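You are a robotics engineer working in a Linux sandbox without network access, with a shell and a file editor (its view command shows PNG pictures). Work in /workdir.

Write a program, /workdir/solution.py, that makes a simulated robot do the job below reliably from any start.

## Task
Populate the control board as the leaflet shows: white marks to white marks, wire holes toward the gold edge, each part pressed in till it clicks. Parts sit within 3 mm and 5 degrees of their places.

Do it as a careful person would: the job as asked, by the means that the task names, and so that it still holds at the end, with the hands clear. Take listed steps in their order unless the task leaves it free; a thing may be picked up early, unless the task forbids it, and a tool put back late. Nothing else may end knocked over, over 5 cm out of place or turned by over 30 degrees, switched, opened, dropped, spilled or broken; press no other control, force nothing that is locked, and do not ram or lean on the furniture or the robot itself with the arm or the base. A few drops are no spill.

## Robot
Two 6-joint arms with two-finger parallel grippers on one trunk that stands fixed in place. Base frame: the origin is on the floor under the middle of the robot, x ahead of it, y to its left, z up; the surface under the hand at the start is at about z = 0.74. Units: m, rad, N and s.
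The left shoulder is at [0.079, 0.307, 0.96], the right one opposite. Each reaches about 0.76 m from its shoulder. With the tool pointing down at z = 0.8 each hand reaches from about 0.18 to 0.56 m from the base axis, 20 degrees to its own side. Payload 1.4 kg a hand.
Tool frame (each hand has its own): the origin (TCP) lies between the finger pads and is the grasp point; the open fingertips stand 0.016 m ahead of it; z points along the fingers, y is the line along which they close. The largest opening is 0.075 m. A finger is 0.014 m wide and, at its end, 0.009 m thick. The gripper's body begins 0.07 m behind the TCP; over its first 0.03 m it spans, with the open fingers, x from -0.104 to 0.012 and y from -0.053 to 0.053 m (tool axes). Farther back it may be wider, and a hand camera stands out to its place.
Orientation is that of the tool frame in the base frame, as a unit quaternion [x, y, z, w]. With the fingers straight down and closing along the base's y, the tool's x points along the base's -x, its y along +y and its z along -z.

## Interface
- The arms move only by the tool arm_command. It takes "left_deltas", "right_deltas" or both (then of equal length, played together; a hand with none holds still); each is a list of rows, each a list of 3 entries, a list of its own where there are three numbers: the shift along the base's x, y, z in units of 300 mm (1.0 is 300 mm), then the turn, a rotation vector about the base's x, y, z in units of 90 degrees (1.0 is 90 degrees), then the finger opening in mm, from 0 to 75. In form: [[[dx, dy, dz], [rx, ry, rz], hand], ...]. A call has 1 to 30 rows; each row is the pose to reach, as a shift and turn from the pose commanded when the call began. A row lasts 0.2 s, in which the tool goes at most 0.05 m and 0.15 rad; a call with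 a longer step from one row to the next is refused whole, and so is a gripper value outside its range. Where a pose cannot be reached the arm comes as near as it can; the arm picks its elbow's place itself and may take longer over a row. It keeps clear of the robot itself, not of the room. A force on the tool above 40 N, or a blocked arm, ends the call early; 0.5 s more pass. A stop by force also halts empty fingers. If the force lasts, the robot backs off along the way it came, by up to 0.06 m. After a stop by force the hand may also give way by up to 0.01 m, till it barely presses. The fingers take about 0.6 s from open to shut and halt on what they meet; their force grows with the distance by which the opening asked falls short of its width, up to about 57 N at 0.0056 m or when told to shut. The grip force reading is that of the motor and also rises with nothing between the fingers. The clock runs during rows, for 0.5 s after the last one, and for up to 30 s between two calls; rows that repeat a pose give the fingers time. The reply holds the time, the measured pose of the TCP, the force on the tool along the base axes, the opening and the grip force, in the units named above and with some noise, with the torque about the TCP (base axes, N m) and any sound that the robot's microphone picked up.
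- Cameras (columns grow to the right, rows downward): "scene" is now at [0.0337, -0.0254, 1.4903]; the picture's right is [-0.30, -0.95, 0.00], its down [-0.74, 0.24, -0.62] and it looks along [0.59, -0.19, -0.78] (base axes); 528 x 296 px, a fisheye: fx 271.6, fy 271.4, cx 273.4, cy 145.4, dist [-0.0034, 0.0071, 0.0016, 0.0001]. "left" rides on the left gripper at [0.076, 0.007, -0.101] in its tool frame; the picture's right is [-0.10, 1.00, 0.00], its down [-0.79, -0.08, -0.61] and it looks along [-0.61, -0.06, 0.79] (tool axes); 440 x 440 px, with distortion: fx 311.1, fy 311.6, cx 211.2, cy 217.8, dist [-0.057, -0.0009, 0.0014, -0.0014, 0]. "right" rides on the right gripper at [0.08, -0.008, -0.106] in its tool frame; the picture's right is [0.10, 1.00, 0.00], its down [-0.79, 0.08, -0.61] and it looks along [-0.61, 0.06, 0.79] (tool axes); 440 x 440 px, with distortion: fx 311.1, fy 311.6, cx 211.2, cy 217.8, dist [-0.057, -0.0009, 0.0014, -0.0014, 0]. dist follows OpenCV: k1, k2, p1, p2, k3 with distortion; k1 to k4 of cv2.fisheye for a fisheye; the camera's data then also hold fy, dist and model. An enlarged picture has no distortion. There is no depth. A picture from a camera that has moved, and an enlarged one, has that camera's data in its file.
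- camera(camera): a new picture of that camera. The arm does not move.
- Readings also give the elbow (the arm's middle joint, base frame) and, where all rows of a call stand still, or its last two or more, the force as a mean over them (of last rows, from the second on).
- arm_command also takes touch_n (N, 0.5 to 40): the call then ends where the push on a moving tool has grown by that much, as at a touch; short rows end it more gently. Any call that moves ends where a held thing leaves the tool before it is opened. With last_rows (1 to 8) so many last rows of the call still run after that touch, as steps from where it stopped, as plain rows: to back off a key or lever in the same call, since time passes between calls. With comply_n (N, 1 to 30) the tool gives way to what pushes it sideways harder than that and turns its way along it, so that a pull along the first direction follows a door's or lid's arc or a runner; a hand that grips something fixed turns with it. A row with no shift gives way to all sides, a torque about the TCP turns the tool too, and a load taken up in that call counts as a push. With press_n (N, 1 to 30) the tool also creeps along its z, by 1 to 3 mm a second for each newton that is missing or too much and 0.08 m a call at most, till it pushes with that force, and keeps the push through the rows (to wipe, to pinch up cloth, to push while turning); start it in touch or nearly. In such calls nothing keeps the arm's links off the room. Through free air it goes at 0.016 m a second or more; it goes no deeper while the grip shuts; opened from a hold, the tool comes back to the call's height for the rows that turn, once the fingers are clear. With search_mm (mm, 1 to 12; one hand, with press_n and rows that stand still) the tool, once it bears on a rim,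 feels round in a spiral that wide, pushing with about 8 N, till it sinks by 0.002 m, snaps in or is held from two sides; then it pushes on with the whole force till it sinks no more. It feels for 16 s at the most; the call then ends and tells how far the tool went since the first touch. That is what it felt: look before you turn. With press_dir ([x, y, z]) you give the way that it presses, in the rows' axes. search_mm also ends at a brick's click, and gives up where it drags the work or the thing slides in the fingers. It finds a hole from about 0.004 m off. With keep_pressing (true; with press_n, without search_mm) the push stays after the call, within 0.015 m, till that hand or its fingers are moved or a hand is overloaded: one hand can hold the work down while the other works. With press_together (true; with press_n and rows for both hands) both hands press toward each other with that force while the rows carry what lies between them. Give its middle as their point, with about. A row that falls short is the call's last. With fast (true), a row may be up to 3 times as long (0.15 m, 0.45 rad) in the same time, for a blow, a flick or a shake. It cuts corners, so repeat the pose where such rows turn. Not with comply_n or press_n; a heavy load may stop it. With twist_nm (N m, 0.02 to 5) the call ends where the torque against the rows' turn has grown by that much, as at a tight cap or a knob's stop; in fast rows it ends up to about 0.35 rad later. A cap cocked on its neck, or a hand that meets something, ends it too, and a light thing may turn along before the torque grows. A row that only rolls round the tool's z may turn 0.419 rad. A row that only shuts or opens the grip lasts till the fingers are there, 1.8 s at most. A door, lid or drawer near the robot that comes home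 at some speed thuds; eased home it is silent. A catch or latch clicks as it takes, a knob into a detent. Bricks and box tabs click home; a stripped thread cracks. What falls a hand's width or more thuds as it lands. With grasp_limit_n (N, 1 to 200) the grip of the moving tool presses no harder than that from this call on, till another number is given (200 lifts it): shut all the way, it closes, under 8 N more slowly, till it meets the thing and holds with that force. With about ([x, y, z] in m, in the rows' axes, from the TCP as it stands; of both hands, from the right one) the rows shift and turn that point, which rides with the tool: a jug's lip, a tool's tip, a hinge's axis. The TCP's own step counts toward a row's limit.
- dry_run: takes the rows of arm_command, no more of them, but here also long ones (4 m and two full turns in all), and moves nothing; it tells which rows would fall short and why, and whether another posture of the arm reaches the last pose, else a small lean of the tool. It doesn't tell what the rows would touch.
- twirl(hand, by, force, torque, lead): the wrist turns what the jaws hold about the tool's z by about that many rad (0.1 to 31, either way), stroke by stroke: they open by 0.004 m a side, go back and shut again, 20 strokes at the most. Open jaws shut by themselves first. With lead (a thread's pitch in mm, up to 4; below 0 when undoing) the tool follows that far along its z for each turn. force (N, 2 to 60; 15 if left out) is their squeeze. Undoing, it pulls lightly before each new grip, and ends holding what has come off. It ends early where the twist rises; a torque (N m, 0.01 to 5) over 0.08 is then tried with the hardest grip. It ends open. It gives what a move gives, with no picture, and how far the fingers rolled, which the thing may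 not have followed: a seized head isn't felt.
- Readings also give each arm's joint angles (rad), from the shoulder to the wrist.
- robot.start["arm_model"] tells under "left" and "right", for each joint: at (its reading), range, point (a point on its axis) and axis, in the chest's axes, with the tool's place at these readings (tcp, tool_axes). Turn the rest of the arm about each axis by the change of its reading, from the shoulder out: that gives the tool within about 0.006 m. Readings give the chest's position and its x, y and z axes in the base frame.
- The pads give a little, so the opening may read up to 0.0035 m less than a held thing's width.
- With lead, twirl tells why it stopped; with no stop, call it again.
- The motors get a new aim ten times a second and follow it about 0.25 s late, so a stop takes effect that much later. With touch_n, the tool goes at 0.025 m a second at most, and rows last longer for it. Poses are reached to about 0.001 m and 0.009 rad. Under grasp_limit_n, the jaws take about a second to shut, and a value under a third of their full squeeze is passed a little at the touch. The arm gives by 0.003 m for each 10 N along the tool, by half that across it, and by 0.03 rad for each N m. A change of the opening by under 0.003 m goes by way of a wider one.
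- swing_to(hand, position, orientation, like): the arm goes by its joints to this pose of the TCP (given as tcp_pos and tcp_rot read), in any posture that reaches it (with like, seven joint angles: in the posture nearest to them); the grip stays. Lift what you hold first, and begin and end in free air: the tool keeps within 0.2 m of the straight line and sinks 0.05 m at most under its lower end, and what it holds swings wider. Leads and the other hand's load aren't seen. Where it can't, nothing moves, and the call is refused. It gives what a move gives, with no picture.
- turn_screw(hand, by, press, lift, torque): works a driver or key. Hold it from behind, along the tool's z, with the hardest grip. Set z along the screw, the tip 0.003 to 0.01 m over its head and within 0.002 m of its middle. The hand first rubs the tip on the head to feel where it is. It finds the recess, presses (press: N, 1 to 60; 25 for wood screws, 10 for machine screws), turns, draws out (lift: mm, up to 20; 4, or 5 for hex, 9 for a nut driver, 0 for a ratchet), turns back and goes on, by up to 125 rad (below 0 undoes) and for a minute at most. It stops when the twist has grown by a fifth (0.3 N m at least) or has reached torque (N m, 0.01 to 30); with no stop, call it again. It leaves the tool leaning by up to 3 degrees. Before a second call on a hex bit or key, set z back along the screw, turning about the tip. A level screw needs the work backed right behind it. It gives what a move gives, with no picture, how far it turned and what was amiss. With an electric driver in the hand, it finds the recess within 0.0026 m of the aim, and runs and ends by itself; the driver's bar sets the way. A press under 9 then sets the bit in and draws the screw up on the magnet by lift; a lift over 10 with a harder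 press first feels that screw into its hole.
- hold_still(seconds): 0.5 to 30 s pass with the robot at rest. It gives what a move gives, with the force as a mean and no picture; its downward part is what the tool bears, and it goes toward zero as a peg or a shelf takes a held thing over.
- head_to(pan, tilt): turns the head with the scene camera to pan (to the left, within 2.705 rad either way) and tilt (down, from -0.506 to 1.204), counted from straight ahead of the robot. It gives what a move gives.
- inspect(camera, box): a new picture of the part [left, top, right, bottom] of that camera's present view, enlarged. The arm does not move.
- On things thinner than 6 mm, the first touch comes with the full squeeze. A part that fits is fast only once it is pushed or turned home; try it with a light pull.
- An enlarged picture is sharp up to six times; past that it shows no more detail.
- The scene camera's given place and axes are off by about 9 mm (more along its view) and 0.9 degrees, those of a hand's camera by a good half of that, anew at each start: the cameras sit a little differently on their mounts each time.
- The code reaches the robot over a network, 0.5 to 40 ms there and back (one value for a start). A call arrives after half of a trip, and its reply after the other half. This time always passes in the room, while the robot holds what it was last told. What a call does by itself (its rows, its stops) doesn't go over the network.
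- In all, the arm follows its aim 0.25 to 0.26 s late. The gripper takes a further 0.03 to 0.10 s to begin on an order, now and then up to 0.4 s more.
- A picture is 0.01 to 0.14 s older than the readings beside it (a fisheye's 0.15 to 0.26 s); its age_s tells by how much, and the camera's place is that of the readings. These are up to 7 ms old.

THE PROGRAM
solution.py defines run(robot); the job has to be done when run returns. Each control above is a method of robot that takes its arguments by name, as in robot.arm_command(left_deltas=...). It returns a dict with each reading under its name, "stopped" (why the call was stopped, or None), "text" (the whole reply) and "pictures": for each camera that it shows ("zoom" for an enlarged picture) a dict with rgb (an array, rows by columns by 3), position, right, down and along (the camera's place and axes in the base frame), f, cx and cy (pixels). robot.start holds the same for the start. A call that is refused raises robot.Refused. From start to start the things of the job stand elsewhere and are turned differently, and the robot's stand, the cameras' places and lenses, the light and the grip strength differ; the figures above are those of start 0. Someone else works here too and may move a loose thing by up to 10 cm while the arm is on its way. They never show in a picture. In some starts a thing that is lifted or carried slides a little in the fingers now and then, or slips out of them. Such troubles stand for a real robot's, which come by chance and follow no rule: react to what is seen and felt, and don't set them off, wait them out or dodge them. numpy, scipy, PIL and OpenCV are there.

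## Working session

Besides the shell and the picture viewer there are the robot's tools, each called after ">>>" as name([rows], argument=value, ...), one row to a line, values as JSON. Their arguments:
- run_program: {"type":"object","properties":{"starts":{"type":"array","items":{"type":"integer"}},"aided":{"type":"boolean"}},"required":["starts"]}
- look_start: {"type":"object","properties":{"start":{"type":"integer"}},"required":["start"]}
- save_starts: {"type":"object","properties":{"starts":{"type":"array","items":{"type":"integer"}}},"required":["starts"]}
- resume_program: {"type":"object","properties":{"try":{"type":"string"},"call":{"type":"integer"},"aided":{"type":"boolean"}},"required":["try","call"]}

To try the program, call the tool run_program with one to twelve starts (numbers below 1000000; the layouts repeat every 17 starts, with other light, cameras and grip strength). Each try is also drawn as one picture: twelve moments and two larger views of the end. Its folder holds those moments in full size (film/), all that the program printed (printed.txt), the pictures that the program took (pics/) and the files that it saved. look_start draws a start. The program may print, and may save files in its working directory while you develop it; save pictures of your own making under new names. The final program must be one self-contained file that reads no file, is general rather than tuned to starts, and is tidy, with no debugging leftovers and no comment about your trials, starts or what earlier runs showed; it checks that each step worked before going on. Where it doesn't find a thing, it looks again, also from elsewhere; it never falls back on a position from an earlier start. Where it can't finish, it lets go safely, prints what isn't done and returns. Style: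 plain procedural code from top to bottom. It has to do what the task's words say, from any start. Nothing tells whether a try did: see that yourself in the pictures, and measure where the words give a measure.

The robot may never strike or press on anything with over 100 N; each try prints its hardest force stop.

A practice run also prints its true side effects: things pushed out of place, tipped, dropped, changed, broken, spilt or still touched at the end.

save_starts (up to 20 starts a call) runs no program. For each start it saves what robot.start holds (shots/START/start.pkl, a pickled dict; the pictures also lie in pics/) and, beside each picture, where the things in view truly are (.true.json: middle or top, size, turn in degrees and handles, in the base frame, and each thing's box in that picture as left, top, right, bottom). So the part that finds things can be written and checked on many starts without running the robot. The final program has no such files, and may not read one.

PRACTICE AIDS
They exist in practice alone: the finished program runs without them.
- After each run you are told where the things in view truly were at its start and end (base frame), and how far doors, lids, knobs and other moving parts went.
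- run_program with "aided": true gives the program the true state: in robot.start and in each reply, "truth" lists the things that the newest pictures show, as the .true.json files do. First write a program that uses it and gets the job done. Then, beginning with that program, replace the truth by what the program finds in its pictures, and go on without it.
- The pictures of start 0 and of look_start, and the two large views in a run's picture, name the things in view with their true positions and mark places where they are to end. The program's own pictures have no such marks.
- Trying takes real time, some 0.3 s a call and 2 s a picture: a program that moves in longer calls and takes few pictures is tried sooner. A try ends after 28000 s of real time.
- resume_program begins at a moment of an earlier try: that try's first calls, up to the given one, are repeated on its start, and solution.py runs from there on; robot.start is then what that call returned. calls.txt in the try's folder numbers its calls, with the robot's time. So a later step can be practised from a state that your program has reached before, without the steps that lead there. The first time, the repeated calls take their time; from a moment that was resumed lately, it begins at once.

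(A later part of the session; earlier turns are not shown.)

View /workdir/tmp/mont0.png

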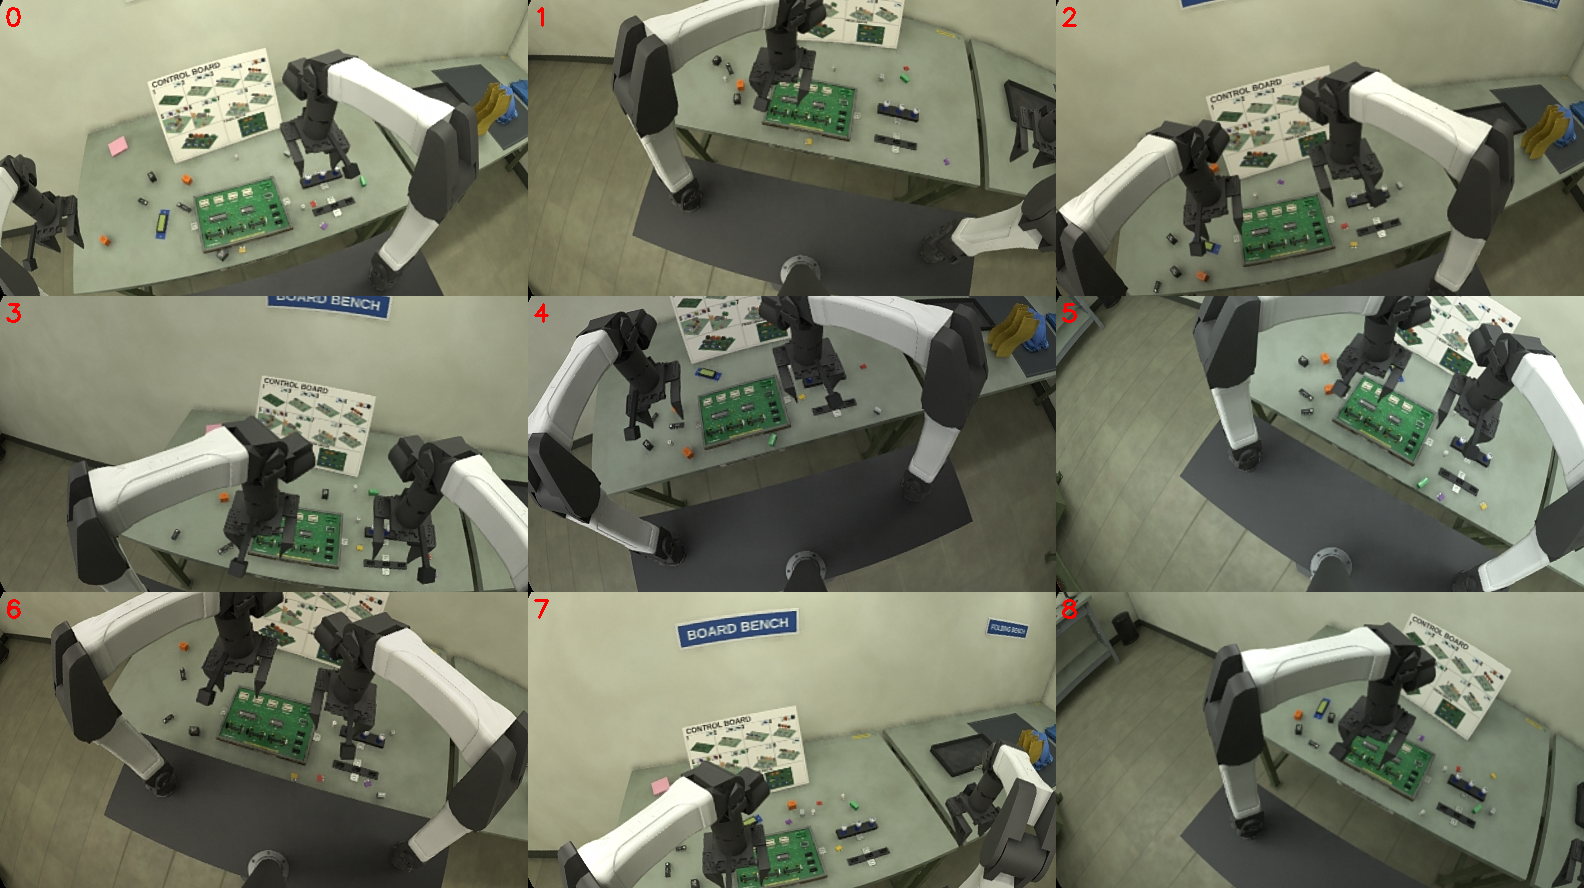

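View /workdir/tmp/mont1.png

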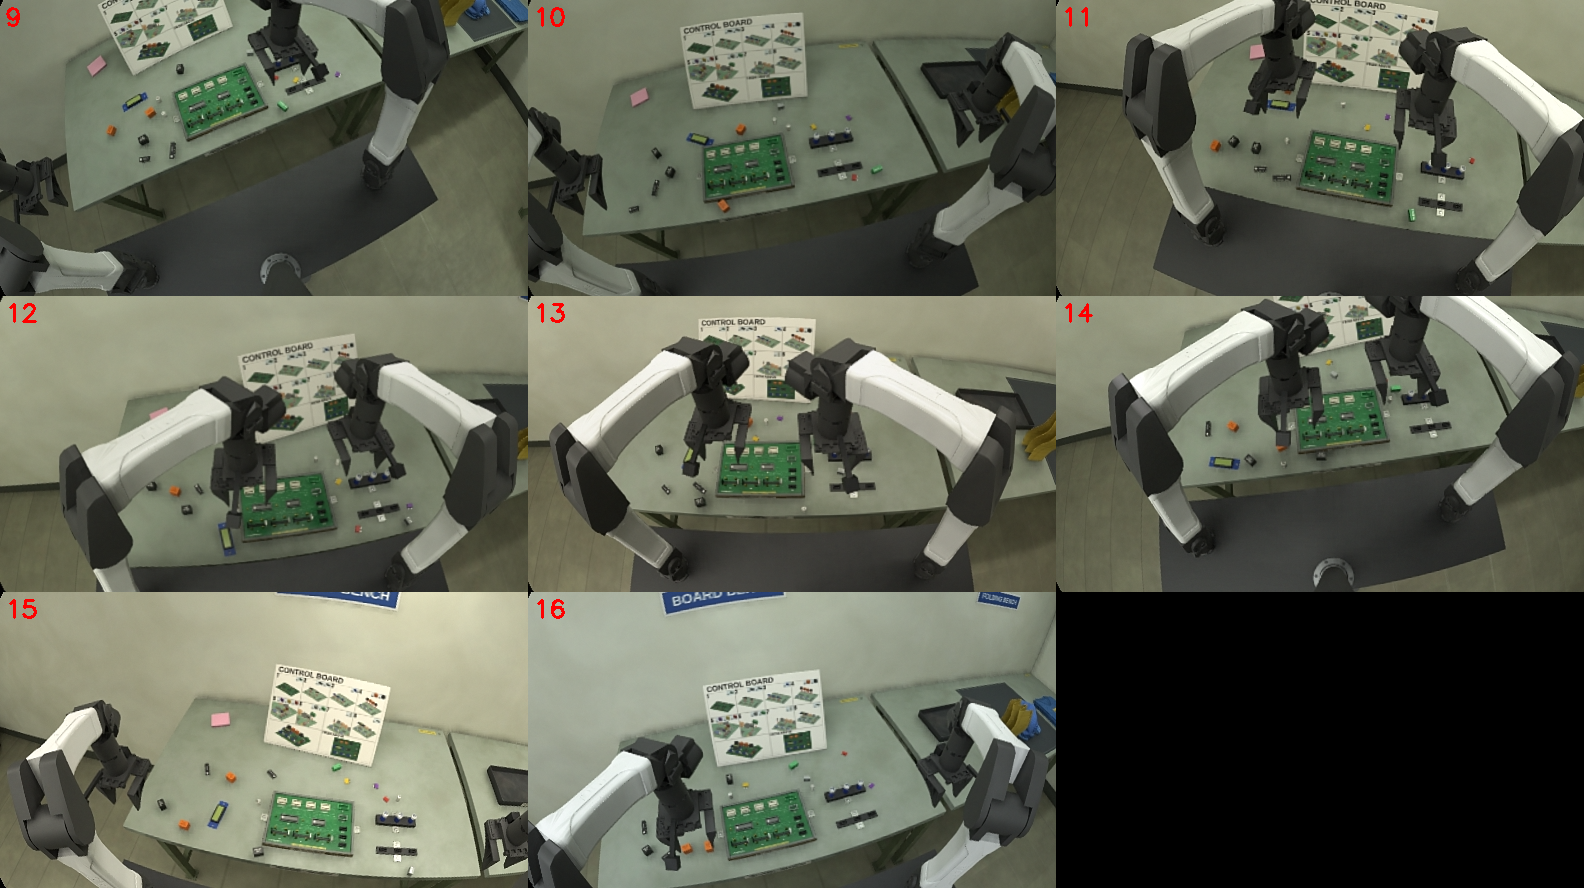

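```bash
cd /workdir; cat > solution.py <<'E'
import numpy as np, pickle
def run(robot):
    s=robot.start
    print(s.keys())
    print(s.get('arm_model'))
    print(s.get('truth'))
    r=robot.head_to(pan=0.0,tilt=0.8)
    print(r['text'], r.keys(), r['pictures'].keys())
    r=robot.camera(camera='scene')
    print(r['text'])
    for box in ([190,60,360,210],[190,60,278,135],[265,60,353,135],[190,125,278,200],[265,125,353,200]):
        r=robot.inspect(camera='scene',box=box)
        print(r['text'],{k:(v.shape if k=='rgb' else v) for k,v in r['pictures']['zoom'].items()})
    r=robot.head_to(pan=0.0,tilt=1.1)
    r=robot.camera(camera='scene')
    r=robot.inspect(camera='scene',box=[220,110,330,200])
E
```

```text
(no output)
```

>>> run_program(starts=[15], aided=true)

```text
start 15: the program ran to its end; ended at 3 s after 10 calls; force stops 0; side effects: none; picture: runs/003_start15/film.png
truly, at the start (base frame, m): long chip middle [0.583, 0.354, 0.745], turned 23.0 degrees; short chip middle [0.608, 0.123, 0.745], turned 47.0 degrees; round blue capacitor middle [0.48, -0.26, 0.767], turned -144.0 degrees; round blue capacitor middle [0.48, -0.31, 0.767], turned -144.0 degrees; round blue capacitor middle [0.48, -0.36, 0.767], turned -144.0 degrees; black plug-in relay middle [0.399, 0.451, 0.755], turned 42.0 degrees; orange plug-in relay middle [0.558, 0.255, 0.755], turned 62.0 degrees; orange plug-in relay middle [0.349, 0.349, 0.755], turned 85.0 degrees; black plug-in relay middle [0.316, 0.108, 0.755], turned -66.0 degrees; green terminal plug middle [0.672, -0.101, 0.751], turned 124.0 degrees; grey terminal plug middle [0.306, -0.348, 0.751], turned -21.0 degrees; white spacer middle [0.484, 0.144, 0.754], turned -144.0 degrees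; display module middle [0.419, 0.261, 0.745], turned 172.0 degrees
truly, at the end (base frame, m): long chip middle [0.583, 0.354, 0.745], turned 23.0 degrees; short chip middle [0.608, 0.123, 0.745], turned 47.0 degrees; round blue capacitor middle [0.48, -0.26, 0.767], turned -144.0 degrees; round blue capacitor middle [0.48, -0.31, 0.767], turned -144.0 degrees; round blue capacitor middle [0.48, -0.36, 0.767], turned -144.0 degrees; black plug-in relay middle [0.399, 0.451, 0.755], turned 42.0 degrees; orange plug-in relay middle [0.558, 0.255, 0.755], turned 62.0 degrees; orange plug-in relay middle [0.349, 0.349, 0.755], turned 85.0 degrees; black plug-in relay middle [0.316, 0.108, 0.755], turned -66.0 degrees; green terminal plug middle [0.672, -0.101, 0.751], turned 124.0 degrees; grey terminal plug middle [0.306, -0.348, 0.751], turned -21.0 degrees; white spacer middle [0.484, 0.144, 0.754], turned -144.0 degrees; display module middle [0.419, 0.261, 0.745], turned 172.0 degrees
lbow: [0.0961, 0.3213, 1.2211]
right_tcp_pos: [0.2435, -0.4866, 0.9646]
right_tcp_rot: [0.002, 1.0, -0.006, -0.001]
right_ft_force: [0.5, -0.1, -0.7]
right_ft_torque: [-0.02, -0.04, 0.01]
right_finger_gap: 0.075
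right_finger_force: 0.1
right_joint angles: [-0.682, 0.086, 0.0, 1.796, 1.255, 1.58, -0.677]
right_elbow: [0.0935, -0.3246, 1.221]
chest position: [0.0007, -0.0007, 0.9598]
chest axes: [[1.0, 0.0, 0.0], [0.0, 1.0, 0.0], [0.0, 0.0, 1.0]]
head pan, tilt: [0.0, 0.799] dict_keys(['stopped', 'text', 'time', 'left_tcp_pos', 'left_tcp_rot', 'left_ft_force', 'left_ft_torque', 'left_finger_gap', 'left_finger_force', 'left_joint angles', 'left_elbow', 'right_tcp_pos', 'right_tcp_rot', 'right_ft_force', 'right_ft_torque', 'right_finger_gap', 'right_finger_force', 'right_joint angles', 'right_elbow', 'chest position', 'chest axes', 'head pan, tilt', 'truth', 'pictures']) dict_keys([])
taken
2.90 times; it has an f, cx and cy of its own {'position': array([0.0436, 0.    , 1.4987]), 'right': array([ 8.e-04, -1.e+00,  0.e+00]), 'down': array([-7.168e-01, -6.000e-04, -6.973e-01]), 'along': array([ 6.973e-01,  6.000e-04, -7.168e-01]), 'f': 787.0, 'cx': 258.5, 'cy': 297.8, 'age_s': 0.237, 'rgb': (528, 528, 3)}
5.61 times; it has an f, cx and cy of its own {'position': array([0.0436, 0.    , 1.4987]), 'right': array([ 8.e-04, -1.e+00,  0.e+00]), 'down': array([-7.168e-01, -6.000e-04, -6.973e-01]), 'along': array([ 6.973e-01,  5.000e-04, -7.168e-01]), 'f': 1524.5, 'cx': 501.0, 'cy': 549.9, 'age_s': 0.22, 'rgb': (528, 528, 3)}
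5.64 times; it has an f, cx and cy of its own {'position': array([0.0436, 0.    , 1.4987]), 'right': array([ 8.e-04, -1.e+00,  0.e+00]), 'down': array([-7.168e-01, -6.000e-04, -6.973e-01]), 'along': array([ 6.973e-01,  5.000e-04, -7.168e-01]), 'f': 1532.9, 'cx': 48.5, 'cy': 550.7, 'age_s': 0.226, 'rgb': (528, 528, 3)}
5.74 times; it has an f, cx and cy of its own {'position': array([0.0436, 0.    , 1.4987]), 'right': array([ 8.e-04, -1.e+00,  0.e+00]), 'down': array([-7.168e-01, -6.000e-04, -6.973e-01]), 'along': array([ 6.973e-01,  5.000e-04, -7.168e-01]), 'f': 1558.7, 'cx': 501.2, 'cy': 160.2, 'age_s': 0.22, 'rgb': (528, 528, 3)}
5.76 times; it has an f, cx and cy of its own {'position': array([0.0436, 0.    , 1.4987]), 'right': array([ 8.e-04, -1.e+00,  0.e+00]), 'down': array([-7.168e-01, -6.000e-04, -6.973e-01]), 'along': array([ 6.973e-01,  5.000e-04, -7.168e-01]), 'f': 1565.2, 'cx': 48.8, 'cy': 160.2, 'age_s': 0.226, 'rgb': (528, 528, 3)}
```

```bash
cd /workdir; ls -R runs/003_start15; head -c 7000 runs/003_start15/printed.txt; cat runs/003_start15/calls.txt
```

```text
runs/003_start15:
calls.txt
film
film.png
pics
printed.txt
solution.py

runs/003_start15/film:
00_0s.png
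01_0s.png
02_1s.png
03_1s.png
04_1s.png
05_1s.png
06_3s.png
07_3s.png
08_3s.png
09_3s.png
10_3s.png
11_3s.png

runs/003_start15/pics:
000_left.json
000_left.png
000_right.json
000_right.png
000_scene.json
000_scene.png
002_scene.json
002_scene.png
003_zoom.json
003_zoom.png
004_zoom.json
004_zoom.png
005_zoom.json
005_zoom.png
006_zoom.json
006_zoom.png
007_zoom.json
007_zoom.png
009_scene.json
009_scene.png
010_zoom.json
010_zoom.png
dict_keys(['stopped', 'text', 'time', 'left_tcp_pos', 'left_tcp_rot', 'left_ft_force', 'left_ft_torque', 'left_finger_gap', 'left_finger_force', 'left_joint angles', 'left_elbow', 'right_tcp_pos', 'right_tcp_rot', 'right_ft_force', 'right_ft_torque', 'right_finger_gap', 'right_finger_force', 'right_joint angles', 'right_elbow', 'chest position', 'chest axes', 'head pan, tilt', 'truth', 'pictures', 'arm_model'])
{'left': {'at': [-0.47892, 0.09128, 0.0, 1.79385, 1.25402, 1.5797, -0.47525], 'range': [[-2.58309, 3.01942], [-1.53589, 2.05949], [0.0, 0.0], [0.03491, 3.05433], [-1.53589, 1.53589], [0.03491, 3.10669], [-2.05949, 2.05949]], 'point': [[0.06, 0.3, -0.0409], [0.0778, 0.3092, 0.0], [0.0778, 0.3092, 0.0], [0.0991, 0.3203, 0.2629], [0.3224, 0.4362, 0.2442], [0.3576, 0.4545, 0.1703], [0.3225, 0.4366, 0.1349]], 'axis': [[0.0, 0.0, -1.0], [-0.4608, 0.8875, 0.0], [0.0, 0.0, 0.0], [-0.4608, 0.8875, 0.0], [-0.4608, 0.8875, 0.0], [0.8875, 0.4608, 0.0025], [0.0019, -0.0091, 1.0]], 'slides': [False, False, False, False, False, False, False], 'tcp': [0.2782, 0.4377, 0.004], 'tool_axes': [[-1.0, -0.0036, 0.0019], [-0.0036, 1.0, 0.0091], [-0.0019, 0.0091, -1.0]]}, 'right': {'at': [-0.6826, 0.08535, 0.0, 1.79647, 1.25542, 1.57952, -0.67789], 'range': [[-2.58309, 3.01942], [-1.53589, 2.05949], [0.0, 0.0], [0.03491, 3.05433], [-1.53589, 1.53589], [0.03491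, 3.10669], [-2.05949, 2.05949]], 'point': [[0.06, -0.3, -0.0409], [0.0755, -0.3126, 0.0], [0.0755, -0.3126, 0.0], [0.093, -0.3268, 0.263], [0.2882, -0.4855, 0.2452], [0.3191, -0.5107, 0.1714], [0.2884, -0.4861, 0.1359]], 'axis': [[0.0, 0.0, 1.0], [0.6308, 0.776, 0.0], [0.0, 0.0, 0.0], [0.6308, 0.776, 0.0], [0.6308, 0.776, 0.0], [-0.776, 0.6308, -0.0045], [-0.0021, -0.0097, -1.0]], 'slides': [False, False, False, False, False, False, False], 'tcp': [0.2441, -0.4871, 0.005], 'tool_axes': [[-1.0, 0.0046, 0.002], [0.0046, 0.9999, -0.0097], [-0.0021, -0.0097, -1.0]]}}
[{'name': 'long chip', 'centre': [0.583, 0.354, 0.745], 'size': [0.052, 0.016, 0.01], 'yaw': 23.0, 'tilt': 0, 'foot_top_z': [0.74, 0.75]}, {'name': 'short chip', 'centre': [0.608, 0.123, 0.745], 'size': [0.037, 0.016, 0.01], 'yaw': 47.0, 'tilt': 0, 'foot_top_z': [0.74, 0.75]}, {'name': 'round blue capacitor', 'centre': [0.48, -0.26, 0.767], 'size': [0.046, 0.018, 0.018], 'yaw': -144.0, 'tilt': 90, 'foot_top_z': [0.744, 0.79]}, {'name': 'round blue capacitor', 'centre': [0.48, -0.31, 0.767], 'size': [0.046, 0.018, 0.018], 'yaw': -144.0, 'tilt': 90, 'foot_top_z': [0.744, 0.79]}, {'name': 'round blue capacitor', 'centre': [0.48, -0.36, 0.767], 'size': [0.046, 0.018, 0.018], 'yaw': -144.0, 'tilt': 90, 'foot_top_z': [0.744, 0.79]}, {'name': 'black plug-in relay', 'centre': [0.399, 0.451, 0.755], 'size': [0.028, 0.021, 0.03], 'yaw': 42.0, 'tilt': 0, 'foot_top_z': [0.74, 0.769]}, {'name': 'orange plug-in relay', 'centre': [0.558, 0.255, 0.755], 'size': [0.028, 0.021, 0.03], 'yaw': 62.0, 'tilt': 0, 'foot_top_z': [0.74, 0.769]}, {'name': 'orange plug-in relay', 'centre': [0.349, 0.349, 0.755], 'size': [0.028, 0.021, 0.03], 'yaw': 85.0, 'tilt': 0, 'foot_top_z': [0.74, 0.769]}, {'name': 'black plug-in relay', 'centre': [0.316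, 0.108, 0.755], 'size': [0.028, 0.021, 0.03], 'yaw': -66.0, 'tilt': 0, 'foot_top_z': [0.74, 0.769]}, {'name': 'green terminal plug', 'centre': [0.672, -0.101, 0.751], 'size': [0.032, 0.015, 0.022], 'yaw': 124.0, 'tilt': 0, 'foot_top_z': [0.74, 0.762]}, {'name': 'grey terminal plug', 'centre': [0.306, -0.348, 0.751], 'size': [0.022, 0.015, 0.022], 'yaw': -21.0, 'tilt': 0, 'foot_top_z': [0.74, 0.762]}, {'name': 'white spacer', 'centre': [0.484, 0.144, 0.754], 'size': [0.012, 0.012, 0.029], 'yaw': -144.0, 'tilt': 0, 'foot_top_z': [0.74, 0.769]}, {'name': 'display module', 'centre': [0.419, 0.261, 0.745], 'size': [0.1, 0.032, 0.011], 'yaw': 172.0, 'tilt': 0, 'foot_top_z': [0.74, 0.751]}]
time: 1.2
left_tcp_pos: [0.2785, 0.4384, 0.9639]
left_tcp_rot: [-0.002, 1.0, 0.004, -0.001]
left_ft_force: [0.4, -0.9, 0.4]
left_ft_torque: [0.0, -0.02, 0.0]
left_finger_gap: 0.075
left_finger_force: 0.1
left_joint angles: [-0.478, 0.091, 0.0, 1.794, 1.253, 1.58, -0.475]
left_elbow: [0.0961, 0.3213, 1.2211]
right_tcp_pos: [0.2435, -0.4866, 0.9646]
right_tcp_rot: [0.002, 1.0, -0.006, -0.001]
right_ft_force: [0.5, -0.1, -0.7]
right_ft_torque: [-0.02, -0.04, 0.01]
right_finger_gap: 0.075
right_finger_force: 0.1
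right_joint angles: [-0.682, 0.086, 0.0, 1.796, 1.255, 1.58, -0.677]
right_elbow: [0.0935, -0.3246, 1.221]
chest position: [0.0007, -0.0007, 0.9598]
chest axes: [[1.0, 0.0, 0.0], [0.0, 1.0, 0.0], [0.0, 0.0, 1.0]]
head pan, tilt: [0.0, 0.799] dict_keys(['stopped', 'text', 'time', 'left_tcp_pos', 'left_tcp_rot', 'left_ft_force', 'left_ft_torque', 'left_finger_gap', 'left_finger_force', 'left_joint angles', 'left_elbow', 'right_tcp_pos', 'right_tcp_rot', 'right_ft_force', 'right_ft_torque', 'right_finger_gap', 'right_finger_force', 'right_joint angles', 'right_elbow', 'chest position', 'chest axes', 'head pan, tilt', 'truth', 'pictures']) dict_keys([])
taken
2.90 times; it has an f, cx and cy of its own {'position': array([0.0436, 0.    , 1.4987]), 'right': array([ 8.e-04, -1.e+00,  0.e+00]), 'down': array([-7.168e-01, -6.000e-04, -6.973e-01]), 'along': array([ 6.973e-01,  6.000e-04, -7.168e-01]), 'f': 787.0, 'cx': 258.5, 'cy': 297.8, 'age_s': 0.237, 'rgb': (528, 528, 3)}
5.61 times; it has an f, cx and cy of its own {'position': array([0.0436, 0.    , 1.4987]), 'right': array([ 8.e-04, -1.e+00,  0.e+00]), 'down': array([-7.168e-01, -6.000e-04, -6.973e-01]), 'along': array([ 6.973e-01,  5.000e-04, -7.168e-01]), 'f': 1524.5, 'cx': 501.0, 'cy': 549.9, 'age_s': 0.22, 'rgb': (528, 528, 3)}
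5.64 times; it has an f, cx and cy of its own {'position': array([0.0436, 0.    , 1.4987]), 'right': array([ 8.e-04, -1.e+00,  0.e+00]), 'down': array([-7.168e-01, -6.000e-04, -6.973e-01]), 'along': array([ 6.973e-01,  5.000e-04, -7.168e-01]), 'f': 1532.9, 'cx': 48.5, 'cy': 550.7, 'age_s': 0.226, 'rgb': (528, 528, 3)}
5.74 times; it has an f, cx and cy of its own {'position': array([0.0436, 0.    , 1.4987]), 'right': array([ 8.e-04, -1.e+00,  0.e+00]), 'down': array([-7.168e-01, -6.000e-04, -6.973e-01]), 'along': array([ 6.973e-01,  5.000e-04, -7.168e-01]), 'f': 1558.7, 'cx': 501.2, 'cy': 160.2, 'age_s': 0.22, 'rgb': (528, 528, 3)}
5.76 times; it has an f, cx and cy of its own {'position': array([0.0436, 0.    , 1.4987]), 'right': array([ 8.e-04, -1.e+00,  0.e+00]), 'down': array([-7.168e-01, -6.000e-04, -6.973e-01]), 'along': array([ 6.973e-01,  5.000e-04, -7.168e-01]), 'f': 1565.2, 'cx': 48.8, 'cy': 160.2, 'age_s': 0.226, 'rgb': (528, 528, 3)}
1 1.2 s head_to
2 1.2 s camera
3 1.2 s inspect
4 1.3 s inspect
5 1.3 s inspect
6 1.4 s inspect
7 1.4 s inspect
8 2.7 s head_to
9 2.7 s camera
10 2.8 s inspect
```

View /workdir/runs/003_start15/film.png

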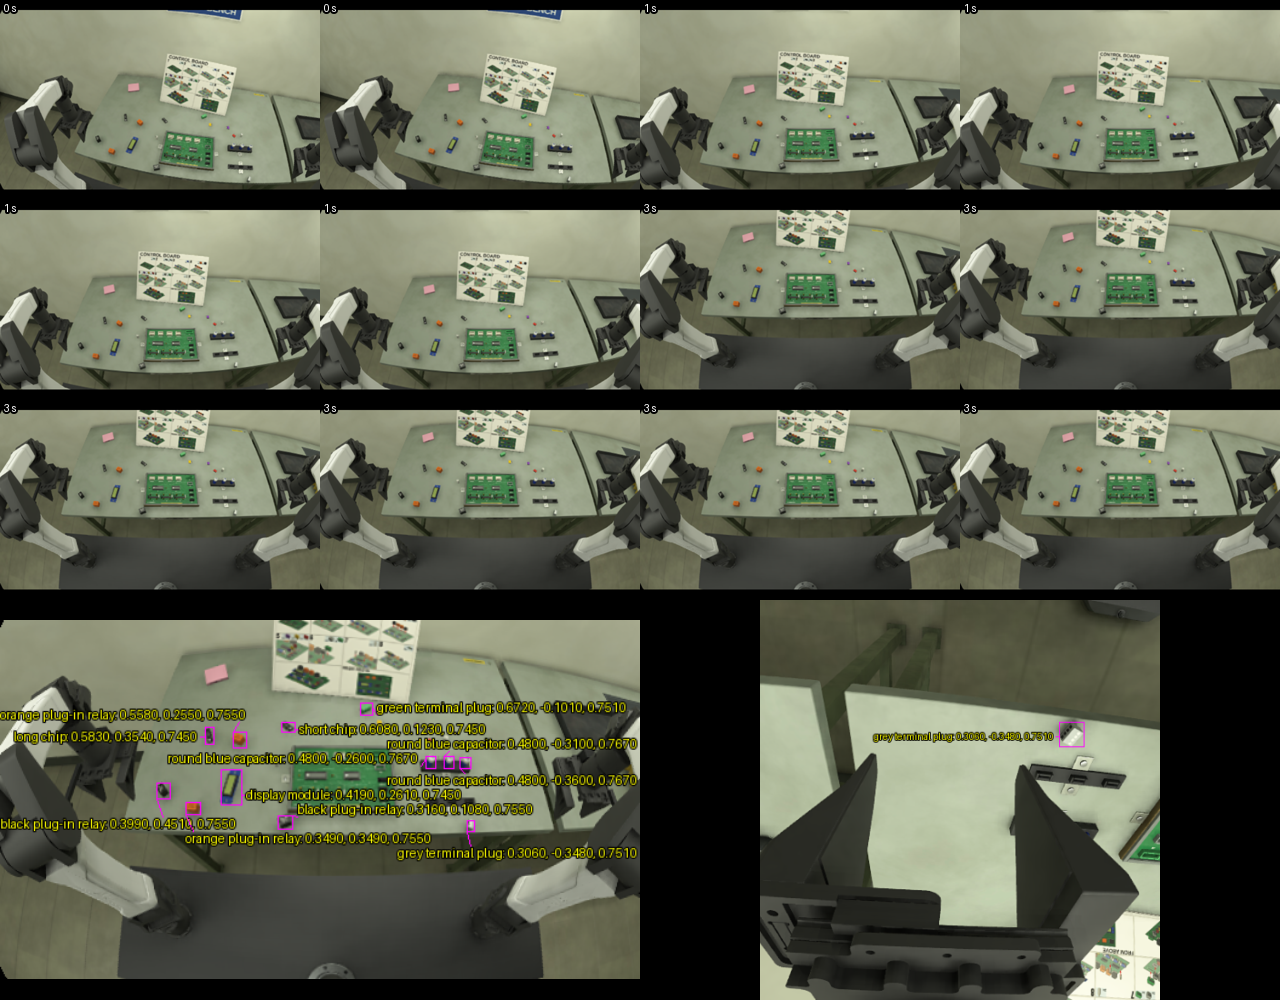

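```bash
cd /workdir/runs/003_start15/pics; python3 -c "
import cv2,numpy as np
r=lambda n:cv2.imread(f'{n:03d}_zoom.png')
cv2.imwrite('/workdir/tmp/a.png',np.vstack([np.hstack([r(3),r(4),r(5)]),np.hstack([r(10),r(6),r(7)])]))"
```

```text
(no output)
```

View /workdir/tmp/a.png

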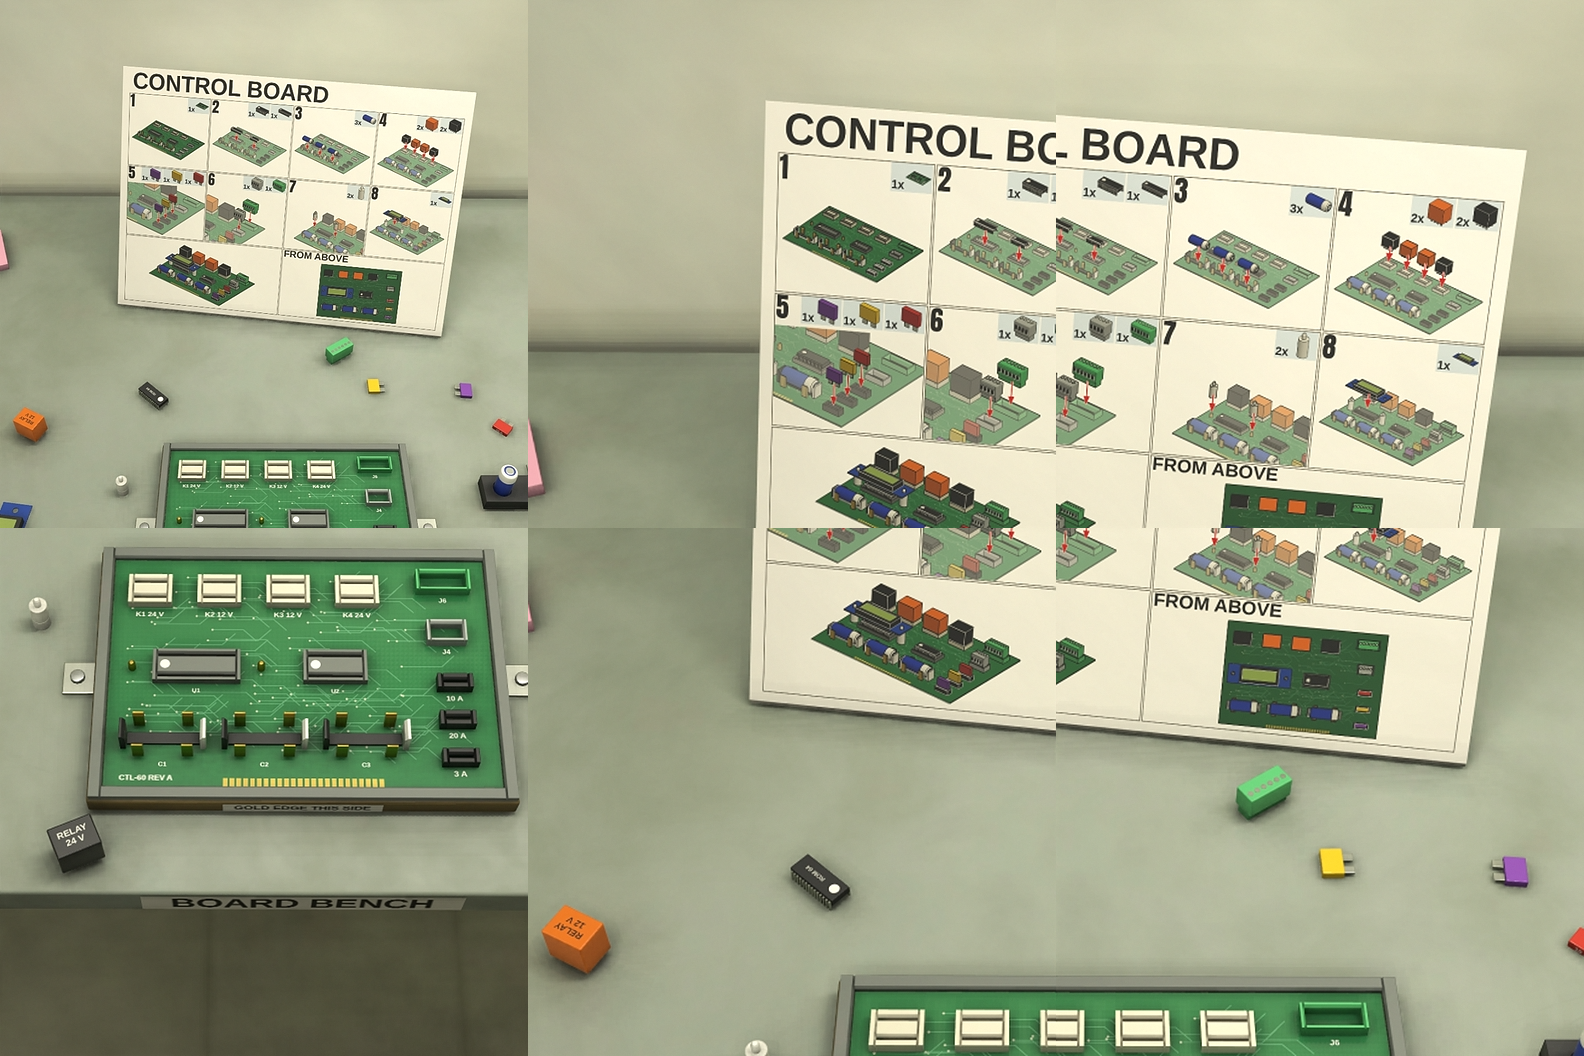

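```bash
mkdir -p /workdir/dev; cd /workdir; cat > dev/base0.py <<'E'
import numpy as np, pickle, time, os, cv2
from scipy.spatial.transform import Rotation as Rot
LOG=[]
class G: pass
S=G()
def rv(v): return Rot.from_rotvec(v).as_matrix()
def lg(R): return Rot.from_matrix(R).as_rotvec()
DOWN=np.diag([-1.,1,-1])
def call(name,**k):
    t=time.time()
    r=getattr(S.robot,name)(**k)
    e={a:b for a,b in r.items() if a!='pictures'}
    e['pics']={c:{a:b for a,b in p.items() if a!='rgb'} for c,p in r.get('pictures',{}).items()}
    e['name']=name;e['args']=k;e['real']=time.time()-t;e['n']=len(LOG)+1;e['tag']=S.tag
    e['cmd']={h:(S.cmd[h][0].copy(),S.cmd[h][1].copy()) for h in S.cmd}
    LOG.append(e)
    if 'left_tcp_pos' in r: S.r=r
    return r
def pose(h): return np.array(S.r[h+'_tcp_pos']),Rot.from_quat(S.r[h+'_tcp_rot']).as_matrix()
def init(robot):
    S.robot=robot;S.r=robot.start;S.tag=''
    S.cmd={h:pose(h) for h in('left','right')}
    S.grip={'left':75,'right':75}
def save():
    pickle.dump({'start':{a:b for a,b in S.robot.start.items() if a!='pictures'},'log':LOG},open('log.pkl','wb'))
def move(h,p,R,grip=None,step=0.04,rest=0,**k):
    if grip is not None: S.grip[h]=grip
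    p0,R0=S.cmd[h]
    d=np.array(p)-p0;w=lg(R@R0.T)
    n=int(max(1,np.ceil(max(np.linalg.norm(d)/step,np.linalg.norm(w)/0.14))))
    if n+rest>30:
        move(h,p0+d/2,rv(w/2)@R0,step=step); return move(h,p,R,step=step,rest=rest,**k)
    rows=[[list(d*min(1,i/n)/0.3),list(w*min(1,i/n)/(np.pi/2)),S.grip[h]] for i in range(1,n+1+rest)]
    S.cmd[h]=(np.array(p,float),R)
    r=call('arm_command',**{h+'_deltas':rows},**k)
    pm,Rm=pose(h)
    print(h,'cmd',np.round(p,3),'err mm',np.round((pm-p)*1e3,1),'deg',np.round(np.degrees(lg(Rm@R.T)),1),'F',r[h+'_ft_force'],r['stopped'],list(r['pictures']),round(LOG[-1]['real'],2))
    return r
def ori(yaw=0,pitch=0,roll=0):
    return rv([0,0,np.radians(yaw)])@rv([0,np.radians(pitch),0])@rv([np.radians(roll),0,0])@DOWN
E
cat dev/base0.py > solution.py; cat >> solution.py <<'E'
def run(robot):
    init(robot)
    print(os.getcwd(), os.cpu_count())
    call('head_to',pan=0.0,tilt=1.1)
    r=move('left',[0.44,0.03,0.95],ori(0))
    print(r['text'])
    call('camera',camera='left')
    call('inspect',camera='left',box=[0,0,440,440])
    call('camera',camera='scene')
    for p,o in [([0.46,0.06,0.86],ori(0)),([0.46,-0.06,0.86],ori(0)),([0.52,-0.06,0.86],ori(0)),([0.52,0.06,0.86],ori(0)),([0.44,0.06,0.88],ori(0,30)),([0.44,-0.04,0.88],ori(0,30)),([0.44,0.0,0.86],ori(-90)),([0.44,0.0,0.86],ori(-45))]:
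        move('left',p,o)
        call('camera',camera='left')
        call('inspect',camera='left',box=[110,0,330,220])
    move('left',[0.3,0.44,0.96],ori(0))
    for p,o in [([0.44,-0.08,0.9],ori(0)),([0.44,-0.08,0.83],ori(0)),([0.44,-0.08,0.83],ori(90)),([0.46,-0.31,0.86],ori(0)),([0.38,-0.31,0.84],ori(0)),([0.55,-0.1,0.92],ori(0,-30))]:
        move('right',p,o)
        call('camera',camera='right')
        call('inspect',camera='right',box=[110,60,330,280])
    for e in LOG: print(e['name'],round(e['real'],2),end='; ')
    save()
E
```

```text
(no output)
```

>>> run_program(starts=[15])

```text
start 15: the program ran to its end; ended at 35 s after 48 calls; force stops 0; side effects: none; picture: runs/004_start15/film.png
truly, at the start (base frame, m): long chip middle [0.583, 0.354, 0.745], turned 23.0 degrees; short chip middle [0.608, 0.123, 0.745], turned 47.0 degrees; round blue capacitor middle [0.48, -0.26, 0.767], turned -144.0 degrees; round blue capacitor middle [0.48, -0.31, 0.767], turned -144.0 degrees; round blue capacitor middle [0.48, -0.36, 0.767], turned -144.0 degrees; black plug-in relay middle [0.399, 0.451, 0.755], turned 42.0 degrees; orange plug-in relay middle [0.558, 0.255, 0.755], turned 62.0 degrees; orange plug-in relay middle [0.349, 0.349, 0.755], turned 85.0 degrees; black plug-in relay middle [0.316, 0.108, 0.755], turned -66.0 degrees; green terminal plug middle [0.672, -0.101, 0.751], turned 124.0 degrees; grey terminal plug middle [0.306, -0.348, 0.751], turned -21.0 degrees; white spacer middle [0.484, 0.144, 0.754], turned -144.0 degrees; display module middle [0.419, 0.261, 0.745], turned 172.0 degrees
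truly, at the end (base frame, m): long chip middle [0.583, 0.354, 0.745], turned 23.0 degrees; short chip middle [0.608, 0.123, 0.745], turned 47.0 degrees; round blue capacitor middle [0.48, -0.26, 0.767], turned -144.0 degrees; round blue capacitor middle [0.48, -0.31, 0.767], turned -144.0 degrees; round blue capacitor middle [0.48, -0.36, 0.767], turned -144.0 degrees; black plug-in relay middle [0.399, 0.451, 0.755], turned 42.0 degrees; orange plug-in relay middle [0.558, 0.255, 0.755], turned 62.0 degrees; orange plug-in relay middle [0.349, 0.349, 0.755], turned 85.0 degrees; black plug-in relay middle [0.316, 0.108, 0.755], turned -66.0 degrees; yellow plug-in fuse middle [0.625, -0.143, 0.743], turned -180.0 degrees; purple plug-in fuse middle [0.62, -0.246, 0.743], turned -5.0 degrees; green terminal plug middle [0.672, -0.101, 0.751], turned 124.0 degrees; grey terminal plug middle [0.306, -0.348, 0.751], turned -21.0 degrees; white spacer middle [0.484, 0.144, 0.754], turned -144.0 degrees; display module middle [0.419, 0.261, 0.745], turned 172.0 degrees; control board middle [0.44, -0.03, 0.763], turned -90.0 degrees
 about the tool's z of: [0.175, -1.571]
chest position: [0.0007, -0.0007, 0.9598]
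chest axes: [[1.0, -0.0001, 0.0], [0.0001, 1.0, 0.0], [0.0, 0.0, 1.0]]
head pan, tilt: [0.0, 1.1]
left cmd [0.46 0.06 0.86] err mm [-21.   41.9   9.3] deg [-0.6 -1.1  0.2] F [-2.2, 1.0, 0.2] None [] 0.45
left cmd [ 0.46 -0.06  0.86] err mm [-21.   61.2   6.4] deg [-0.8 -0.6 -0.2] F [-0.8, 0.7, -0.1] None [] 0.5
left cmd [ 0.52 -0.06  0.86] err mm [-80.   61.    5.4] deg [-0.7 -0.6 -0.2] F [-1.9, 0.4, 0.5] None [] 0.32
left cmd [0.52 0.06 0.86] err mm [-79.9  61.2  -6.5] deg [0.1 0.2 0.1] F [6.2, -2.8, -0.1] None [] 0.48
left cmd [0.44 0.06 0.88] err mm [-56.5  62.1  -4. ] deg [ -0.2 -10.2   0.2] F [-1.2, 0.8, -0.4] None [] 0.72
left cmd [ 0.44 -0.04  0.88] err mm [-56.3 153.6  -6.3] deg [ -0.3 -10.1   0.1] F [-3.4, 1.5, -0.4] None [] 0.37
left cmd [0.44 0.   0.86] err mm [-58.  152.1 -11.5] deg [-9.1  1.   0.3] F [1.0, -0.1, 0.5] None [] 1.01
left cmd [0.44 0.   0.86] err mm [-58.7 151.4 -12.3] deg [-7.1 -5.9 -0.4] F [2.1, -0.8, 0.2] None [] 0.82
left cmd [0.3  0.44 0.96] err mm [-58.4 150.6  -7.8] deg [-0.1 -9.5  0. ] F [-2.9, -4.3, -1.7] None [] 1.02
right cmd [ 0.44 -0.08  0.9 ] err mm [-0.6 -0.4  3.7] deg [ 0.7 -0.3  0.2] F [-6.8, -4.0, -1.7] None [] 1.02
right cmd [ 0.44 -0.08  0.83] err mm [1.8 2.2 8.8] deg [ 0.9 -0.8  0.1] F [-2.2, -0.6, 0.5] None [] 0.4
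right cmd [ 0.44 -0.08  0.83] err mm [ 1.3 -4.4 -4.4] deg [-0.4  1.1 -0.3] F [4.6, 3.2, 0.4] None [] 1.01
right cmd [ 0.46 -0.31  0.86] err mm [-0.3 -1.6  0.9] deg [0.  0.8 0.5] F [-2.6, -0.2, -2.2] None [] 1.21
right cmd [ 0.38 -0.31  0.84] err mm [1.4 0.4 2.7] deg [0.  0.7 0.1] F [2.8, 0.1, 0.2] None [] 0.68
right cmd [ 0.55 -0.1   0.92] err mm [ 0.  -1.3  5.6] deg [ 0.2 -0.1  0.2] F [-5.5, -2.5, -1.3] None [] 0.8
head_to 0.46; arm_command 0.86; camera 0.91; inspect 0.63; camera 1.01; arm_command 0.45; camera 0.64; inspect 0.58; arm_command 0.5; camera 0.63; inspect 0.55; arm_command 0.32; camera 0.6; inspect 0.53; arm_command 0.48; camera 0.63; inspect 0.54; arm_command 0.72; camera 0.98; inspect 0.53; arm_command 0.37; camera 0.63; inspect 0.51; arm_command 1.01; camera 0.78; inspect 0.52; arm_command 0.82; camera 1.01; inspect 0.58; arm_command 1.02; arm_command 1.02; camera 1.37; inspect 0.61; arm_command 0.4; camera 0.63; inspect 0.56; arm_command 1.01; camera 0.82; inspect 0.61; arm_command 1.21; camera 1.01; inspect 0.47; arm_command 0.68; camera 0.68; inspect 0.55; arm_command 0.8; camera 0.83; inspect 0.47;
```

```bash
cd /workdir; ls runs/004*/ runs/004*/pics; cat runs/004*/printed.txt
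```

```text
runs/004_start15/:
calls.txt
film
film.png
log.pkl
pics
printed.txt
solution.py

runs/004_start15/pics:
000_left.json
000_left.png
000_right.json
000_right.png
000_scene.json
000_scene.png
003_left.json
003_left.png
004_zoom.json
004_zoom.png
005_scene.json
005_scene.png
007_left.json
007_left.png
008_zoom.json
008_zoom.png
010_left.json
010_left.png
011_zoom.json
011_zoom.png
013_left.json
013_left.png
014_zoom.json
014_zoom.png
016_left.json
016_left.png
017_zoom.json
017_zoom.png
020_left.json
020_left.png
021_zoom.json
021_zoom.png
023_left.json
023_left.png
024_zoom.json
024_zoom.png
026_left.json
026_left.png
027_zoom.json
027_zoom.png
030_left.json
030_left.png
031_zoom.json
031_zoom.png
035_right.json
035_right.png
036_zoom.json
036_zoom.png
038_right.json
038_right.png
039_zoom.json
039_zoom.png
041_right.json
041_right.png
042_zoom.json
042_zoom.png
045_right.json
045_right.png
046_zoom.json
046_zoom.png
048_right.json
048_right.png
049_zoom.json
049_zoom.png
051_right.json
051_right.png
052_zoom.json
052_zoom.png
/workdir/runs/004_start15 2
left cmd [0.44 0.03 0.95] err mm [-22.1  46.5   1.8] deg [-0.5 -0.6 -0.2] F [-5.6, 3.9, -1.5] None [] 0.86
time: 3.8
left_tcp_pos: [0.4179, 0.0765, 0.9518]
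left_tcp_rot: [0.002, 1.0, -0.004, 0.005]
left_ft_force: [-5.6, 3.9, -1.5]
left_ft_torque: [-0.05, -0.01, -0.04]
left_finger_gap: 0.075
left_finger_force: 0.1
left_joint angles: [0.506, 0.808, 0.0, 0.798, 1.524, 1.567, 0.503]
left_elbow: [0.2466, 0.1966, 1.1404]
left hand out of reach, approached as far as the arm can: row 10 (row 10: joint 4 at its end (1 is at the shoulder); short by 0.011 m and 0.0 rad)
right_tcp_pos: [0.2435, -0.4866, 0.9646]
right_tcp_rot: [0.002, 1.0, -0.006, -0.001]
right_ft_force: [-0.7, -0.4, -0.5]
right_ft_torque: [0.01, 0.04, 0.0]
right_finger_gap: 0.075
right_finger_force: 0.1
right_joint angles: [-0.682, 0.086, 0.0, 1.796, 1.255, 1.58, -0.677]
right_elbow: [0.0935, -0.3246, 1.221]
left joints allow a turn about the tool's z of: [0.175, -1.571]
chest position: [0.0007, -0.0007, 0.9598]
chest axes: [[1.0, -0.0001, 0.0], [0.0001, 1.0, 0.0], [0.0, 0.0, 1.0]]
head pan, tilt: [0.0, 1.1]
left cmd [0.46 0.06 0.86] err mm [-21.   41.9   9.3] deg [-0.6 -1.1  0.2] F [-2.2, 1.0, 0.2] None [] 0.45
left cmd [ 0.46 -0.06  0.86] err mm [-21.   61.2   6.4] deg [-0.8 -0.6 -0.2] F [-0.8, 0.7, -0.1] None [] 0.5
left cmd [ 0.52 -0.06  0.86] err mm [-80.   61.    5.4] deg [-0.7 -0.6 -0.2] F [-1.9, 0.4, 0.5] None [] 0.32
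left cmd [0.52 0.06 0.86] err mm [-79.9  61.2  -6.5] deg [0.1 0.2 0.1] F [6.2, -2.8, -0.1] None [] 0.48
left cmd [0.44 0.06 0.88] err mm [-56.5  62.1  -4. ] deg [ -0.2 -10.2   0.2] F [-1.2, 0.8, -0.4] None [] 0.72
left cmd [ 0.44 -0.04  0.88] err mm [-56.3 153.6  -6.3] deg [ -0.3 -10.1   0.1] F [-3.4, 1.5, -0.4] None [] 0.37
left cmd [0.44 0.   0.86] err mm [-58.  152.1 -11.5] deg [-9.1  1.   0.3] F [1.0, -0.1, 0.5] None [] 1.01
left cmd [0.44 0.   0.86] err mm [-58.7 151.4 -12.3] deg [-7.1 -5.9 -0.4] F [2.1, -0.8, 0.2] None [] 0.82
left cmd [0.3  0.44 0.96] err mm [-58.4 150.6  -7.8] deg [-0.1 -9.5  0. ] F [-2.9, -4.3, -1.7] None [] 1.02
right cmd [ 0.44 -0.08  0.9 ] err mm [-0.6 -0.4  3.7] deg [ 0.7 -0.3  0.2] F [-6.8, -4.0, -1.7] None [] 1.02
right cmd [ 0.44 -0.08  0.83] err mm [1.8 2.2 8.8] deg [ 0.9 -0.8  0.1] F [-2.2, -0.6, 0.5] None [] 0.4
right cmd [ 0.44 -0.08  0.83] err mm [ 1.3 -4.4 -4.4] deg [-0.4  1.1 -0.3] F [4.6, 3.2, 0.4] None [] 1.01
right cmd [ 0.46 -0.31  0.86] err mm [-0.3 -1.6  0.9] deg [0.  0.8 0.5] F [-2.6, -0.2, -2.2] None [] 1.21
right cmd [ 0.38 -0.31  0.84] err mm [1.4 0.4 2.7] deg [0.  0.7 0.1] F [2.8, 0.1, 0.2] None [] 0.68
right cmd [ 0.55 -0.1   0.92] err mm [ 0.  -1.3  5.6] deg [ 0.2 -0.1  0.2] F [-5.5, -2.5, -1.3] None [] 0.8
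head_to 0.46; arm_command 0.86; camera 0.91; inspect 0.63; camera 1.01; arm_command 0.45; camera 0.64; inspect 0.58; arm_command 0.5; camera 0.63; inspect 0.55; arm_command 0.32; camera 0.6; inspect 0.53; arm_command 0.48; camera 0.63; inspect 0.54; arm_command 0.72; camera 0.98; inspect 0.53; arm_command 0.37; camera 0.63; inspect 0.51; arm_command 1.01; camera 0.78; inspect 0.52; arm_command 0.82; camera 1.01; inspect 0.58; arm_command 1.02; arm_command 1.02; camera 1.37; inspect 0.61; arm_command 0.4; camera 0.63; inspect 0.56; arm_command 1.01; camera 0.82; inspect 0.61; arm_command 1.21; camera 1.01; inspect 0.47; arm_command 0.68; camera 0.68; inspect 0.55; arm_command 0.8; camera 0.83; inspect 0.47; 
```

```bash
cd /workdir; cat > dev/mont.py <<'E'
import sys,cv2,numpy as np,glob,os
def mont(files,out,cols=3,size=528,label=True):
    ims=[]
    for f in files:
        im=cv2.imread(f) if isinstance(f,str) else f
        s=size/max(im.shape[:2]); im=cv2.resize(im,None,fx=s,fy=s,interpolation=cv2.INTER_CUBIC if s>1 else cv2.INTER_AREA)
        c=np.zeros((size,size,3),np.uint8); c[:im.shape[0],:im.shape[1]]=im[:size,:size]
        if label and isinstance(f,str): cv2.putText(c,os.path.basename(f)[:-4],(3,14),0,0.5,(0,0,255),1)
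        ims.append(c)
    while len(ims)%cols: ims.append(ims[0]*0)
    cv2.imwrite(out,np.vstack([np.hstack(ims[i:i+cols]) for i in range(0,len(ims),cols)]))
if __name__=='__main__':
    run=glob.glob(f'/workdir/runs/{int(sys.argv[1]):03d}_*')[0]
    cols=int(sys.argv[2]);size=int(sys.argv[3])
    fs=[]
    for n in sys.argv[4:]: fs+=sorted(glob.glob(f'{run}/pics/{int(n):03d}_*.png'))
    mont(fs,'/workdir/tmp/a.png',cols,size)
E
python3 dev/mont.py 4 3 528 35 36 38 39 41 42; cp tmp/a.png tmp/b.png;  python3 dev/mont.py 4 3 528 45 46 48 49 51 52
```

```text
(no output)
```

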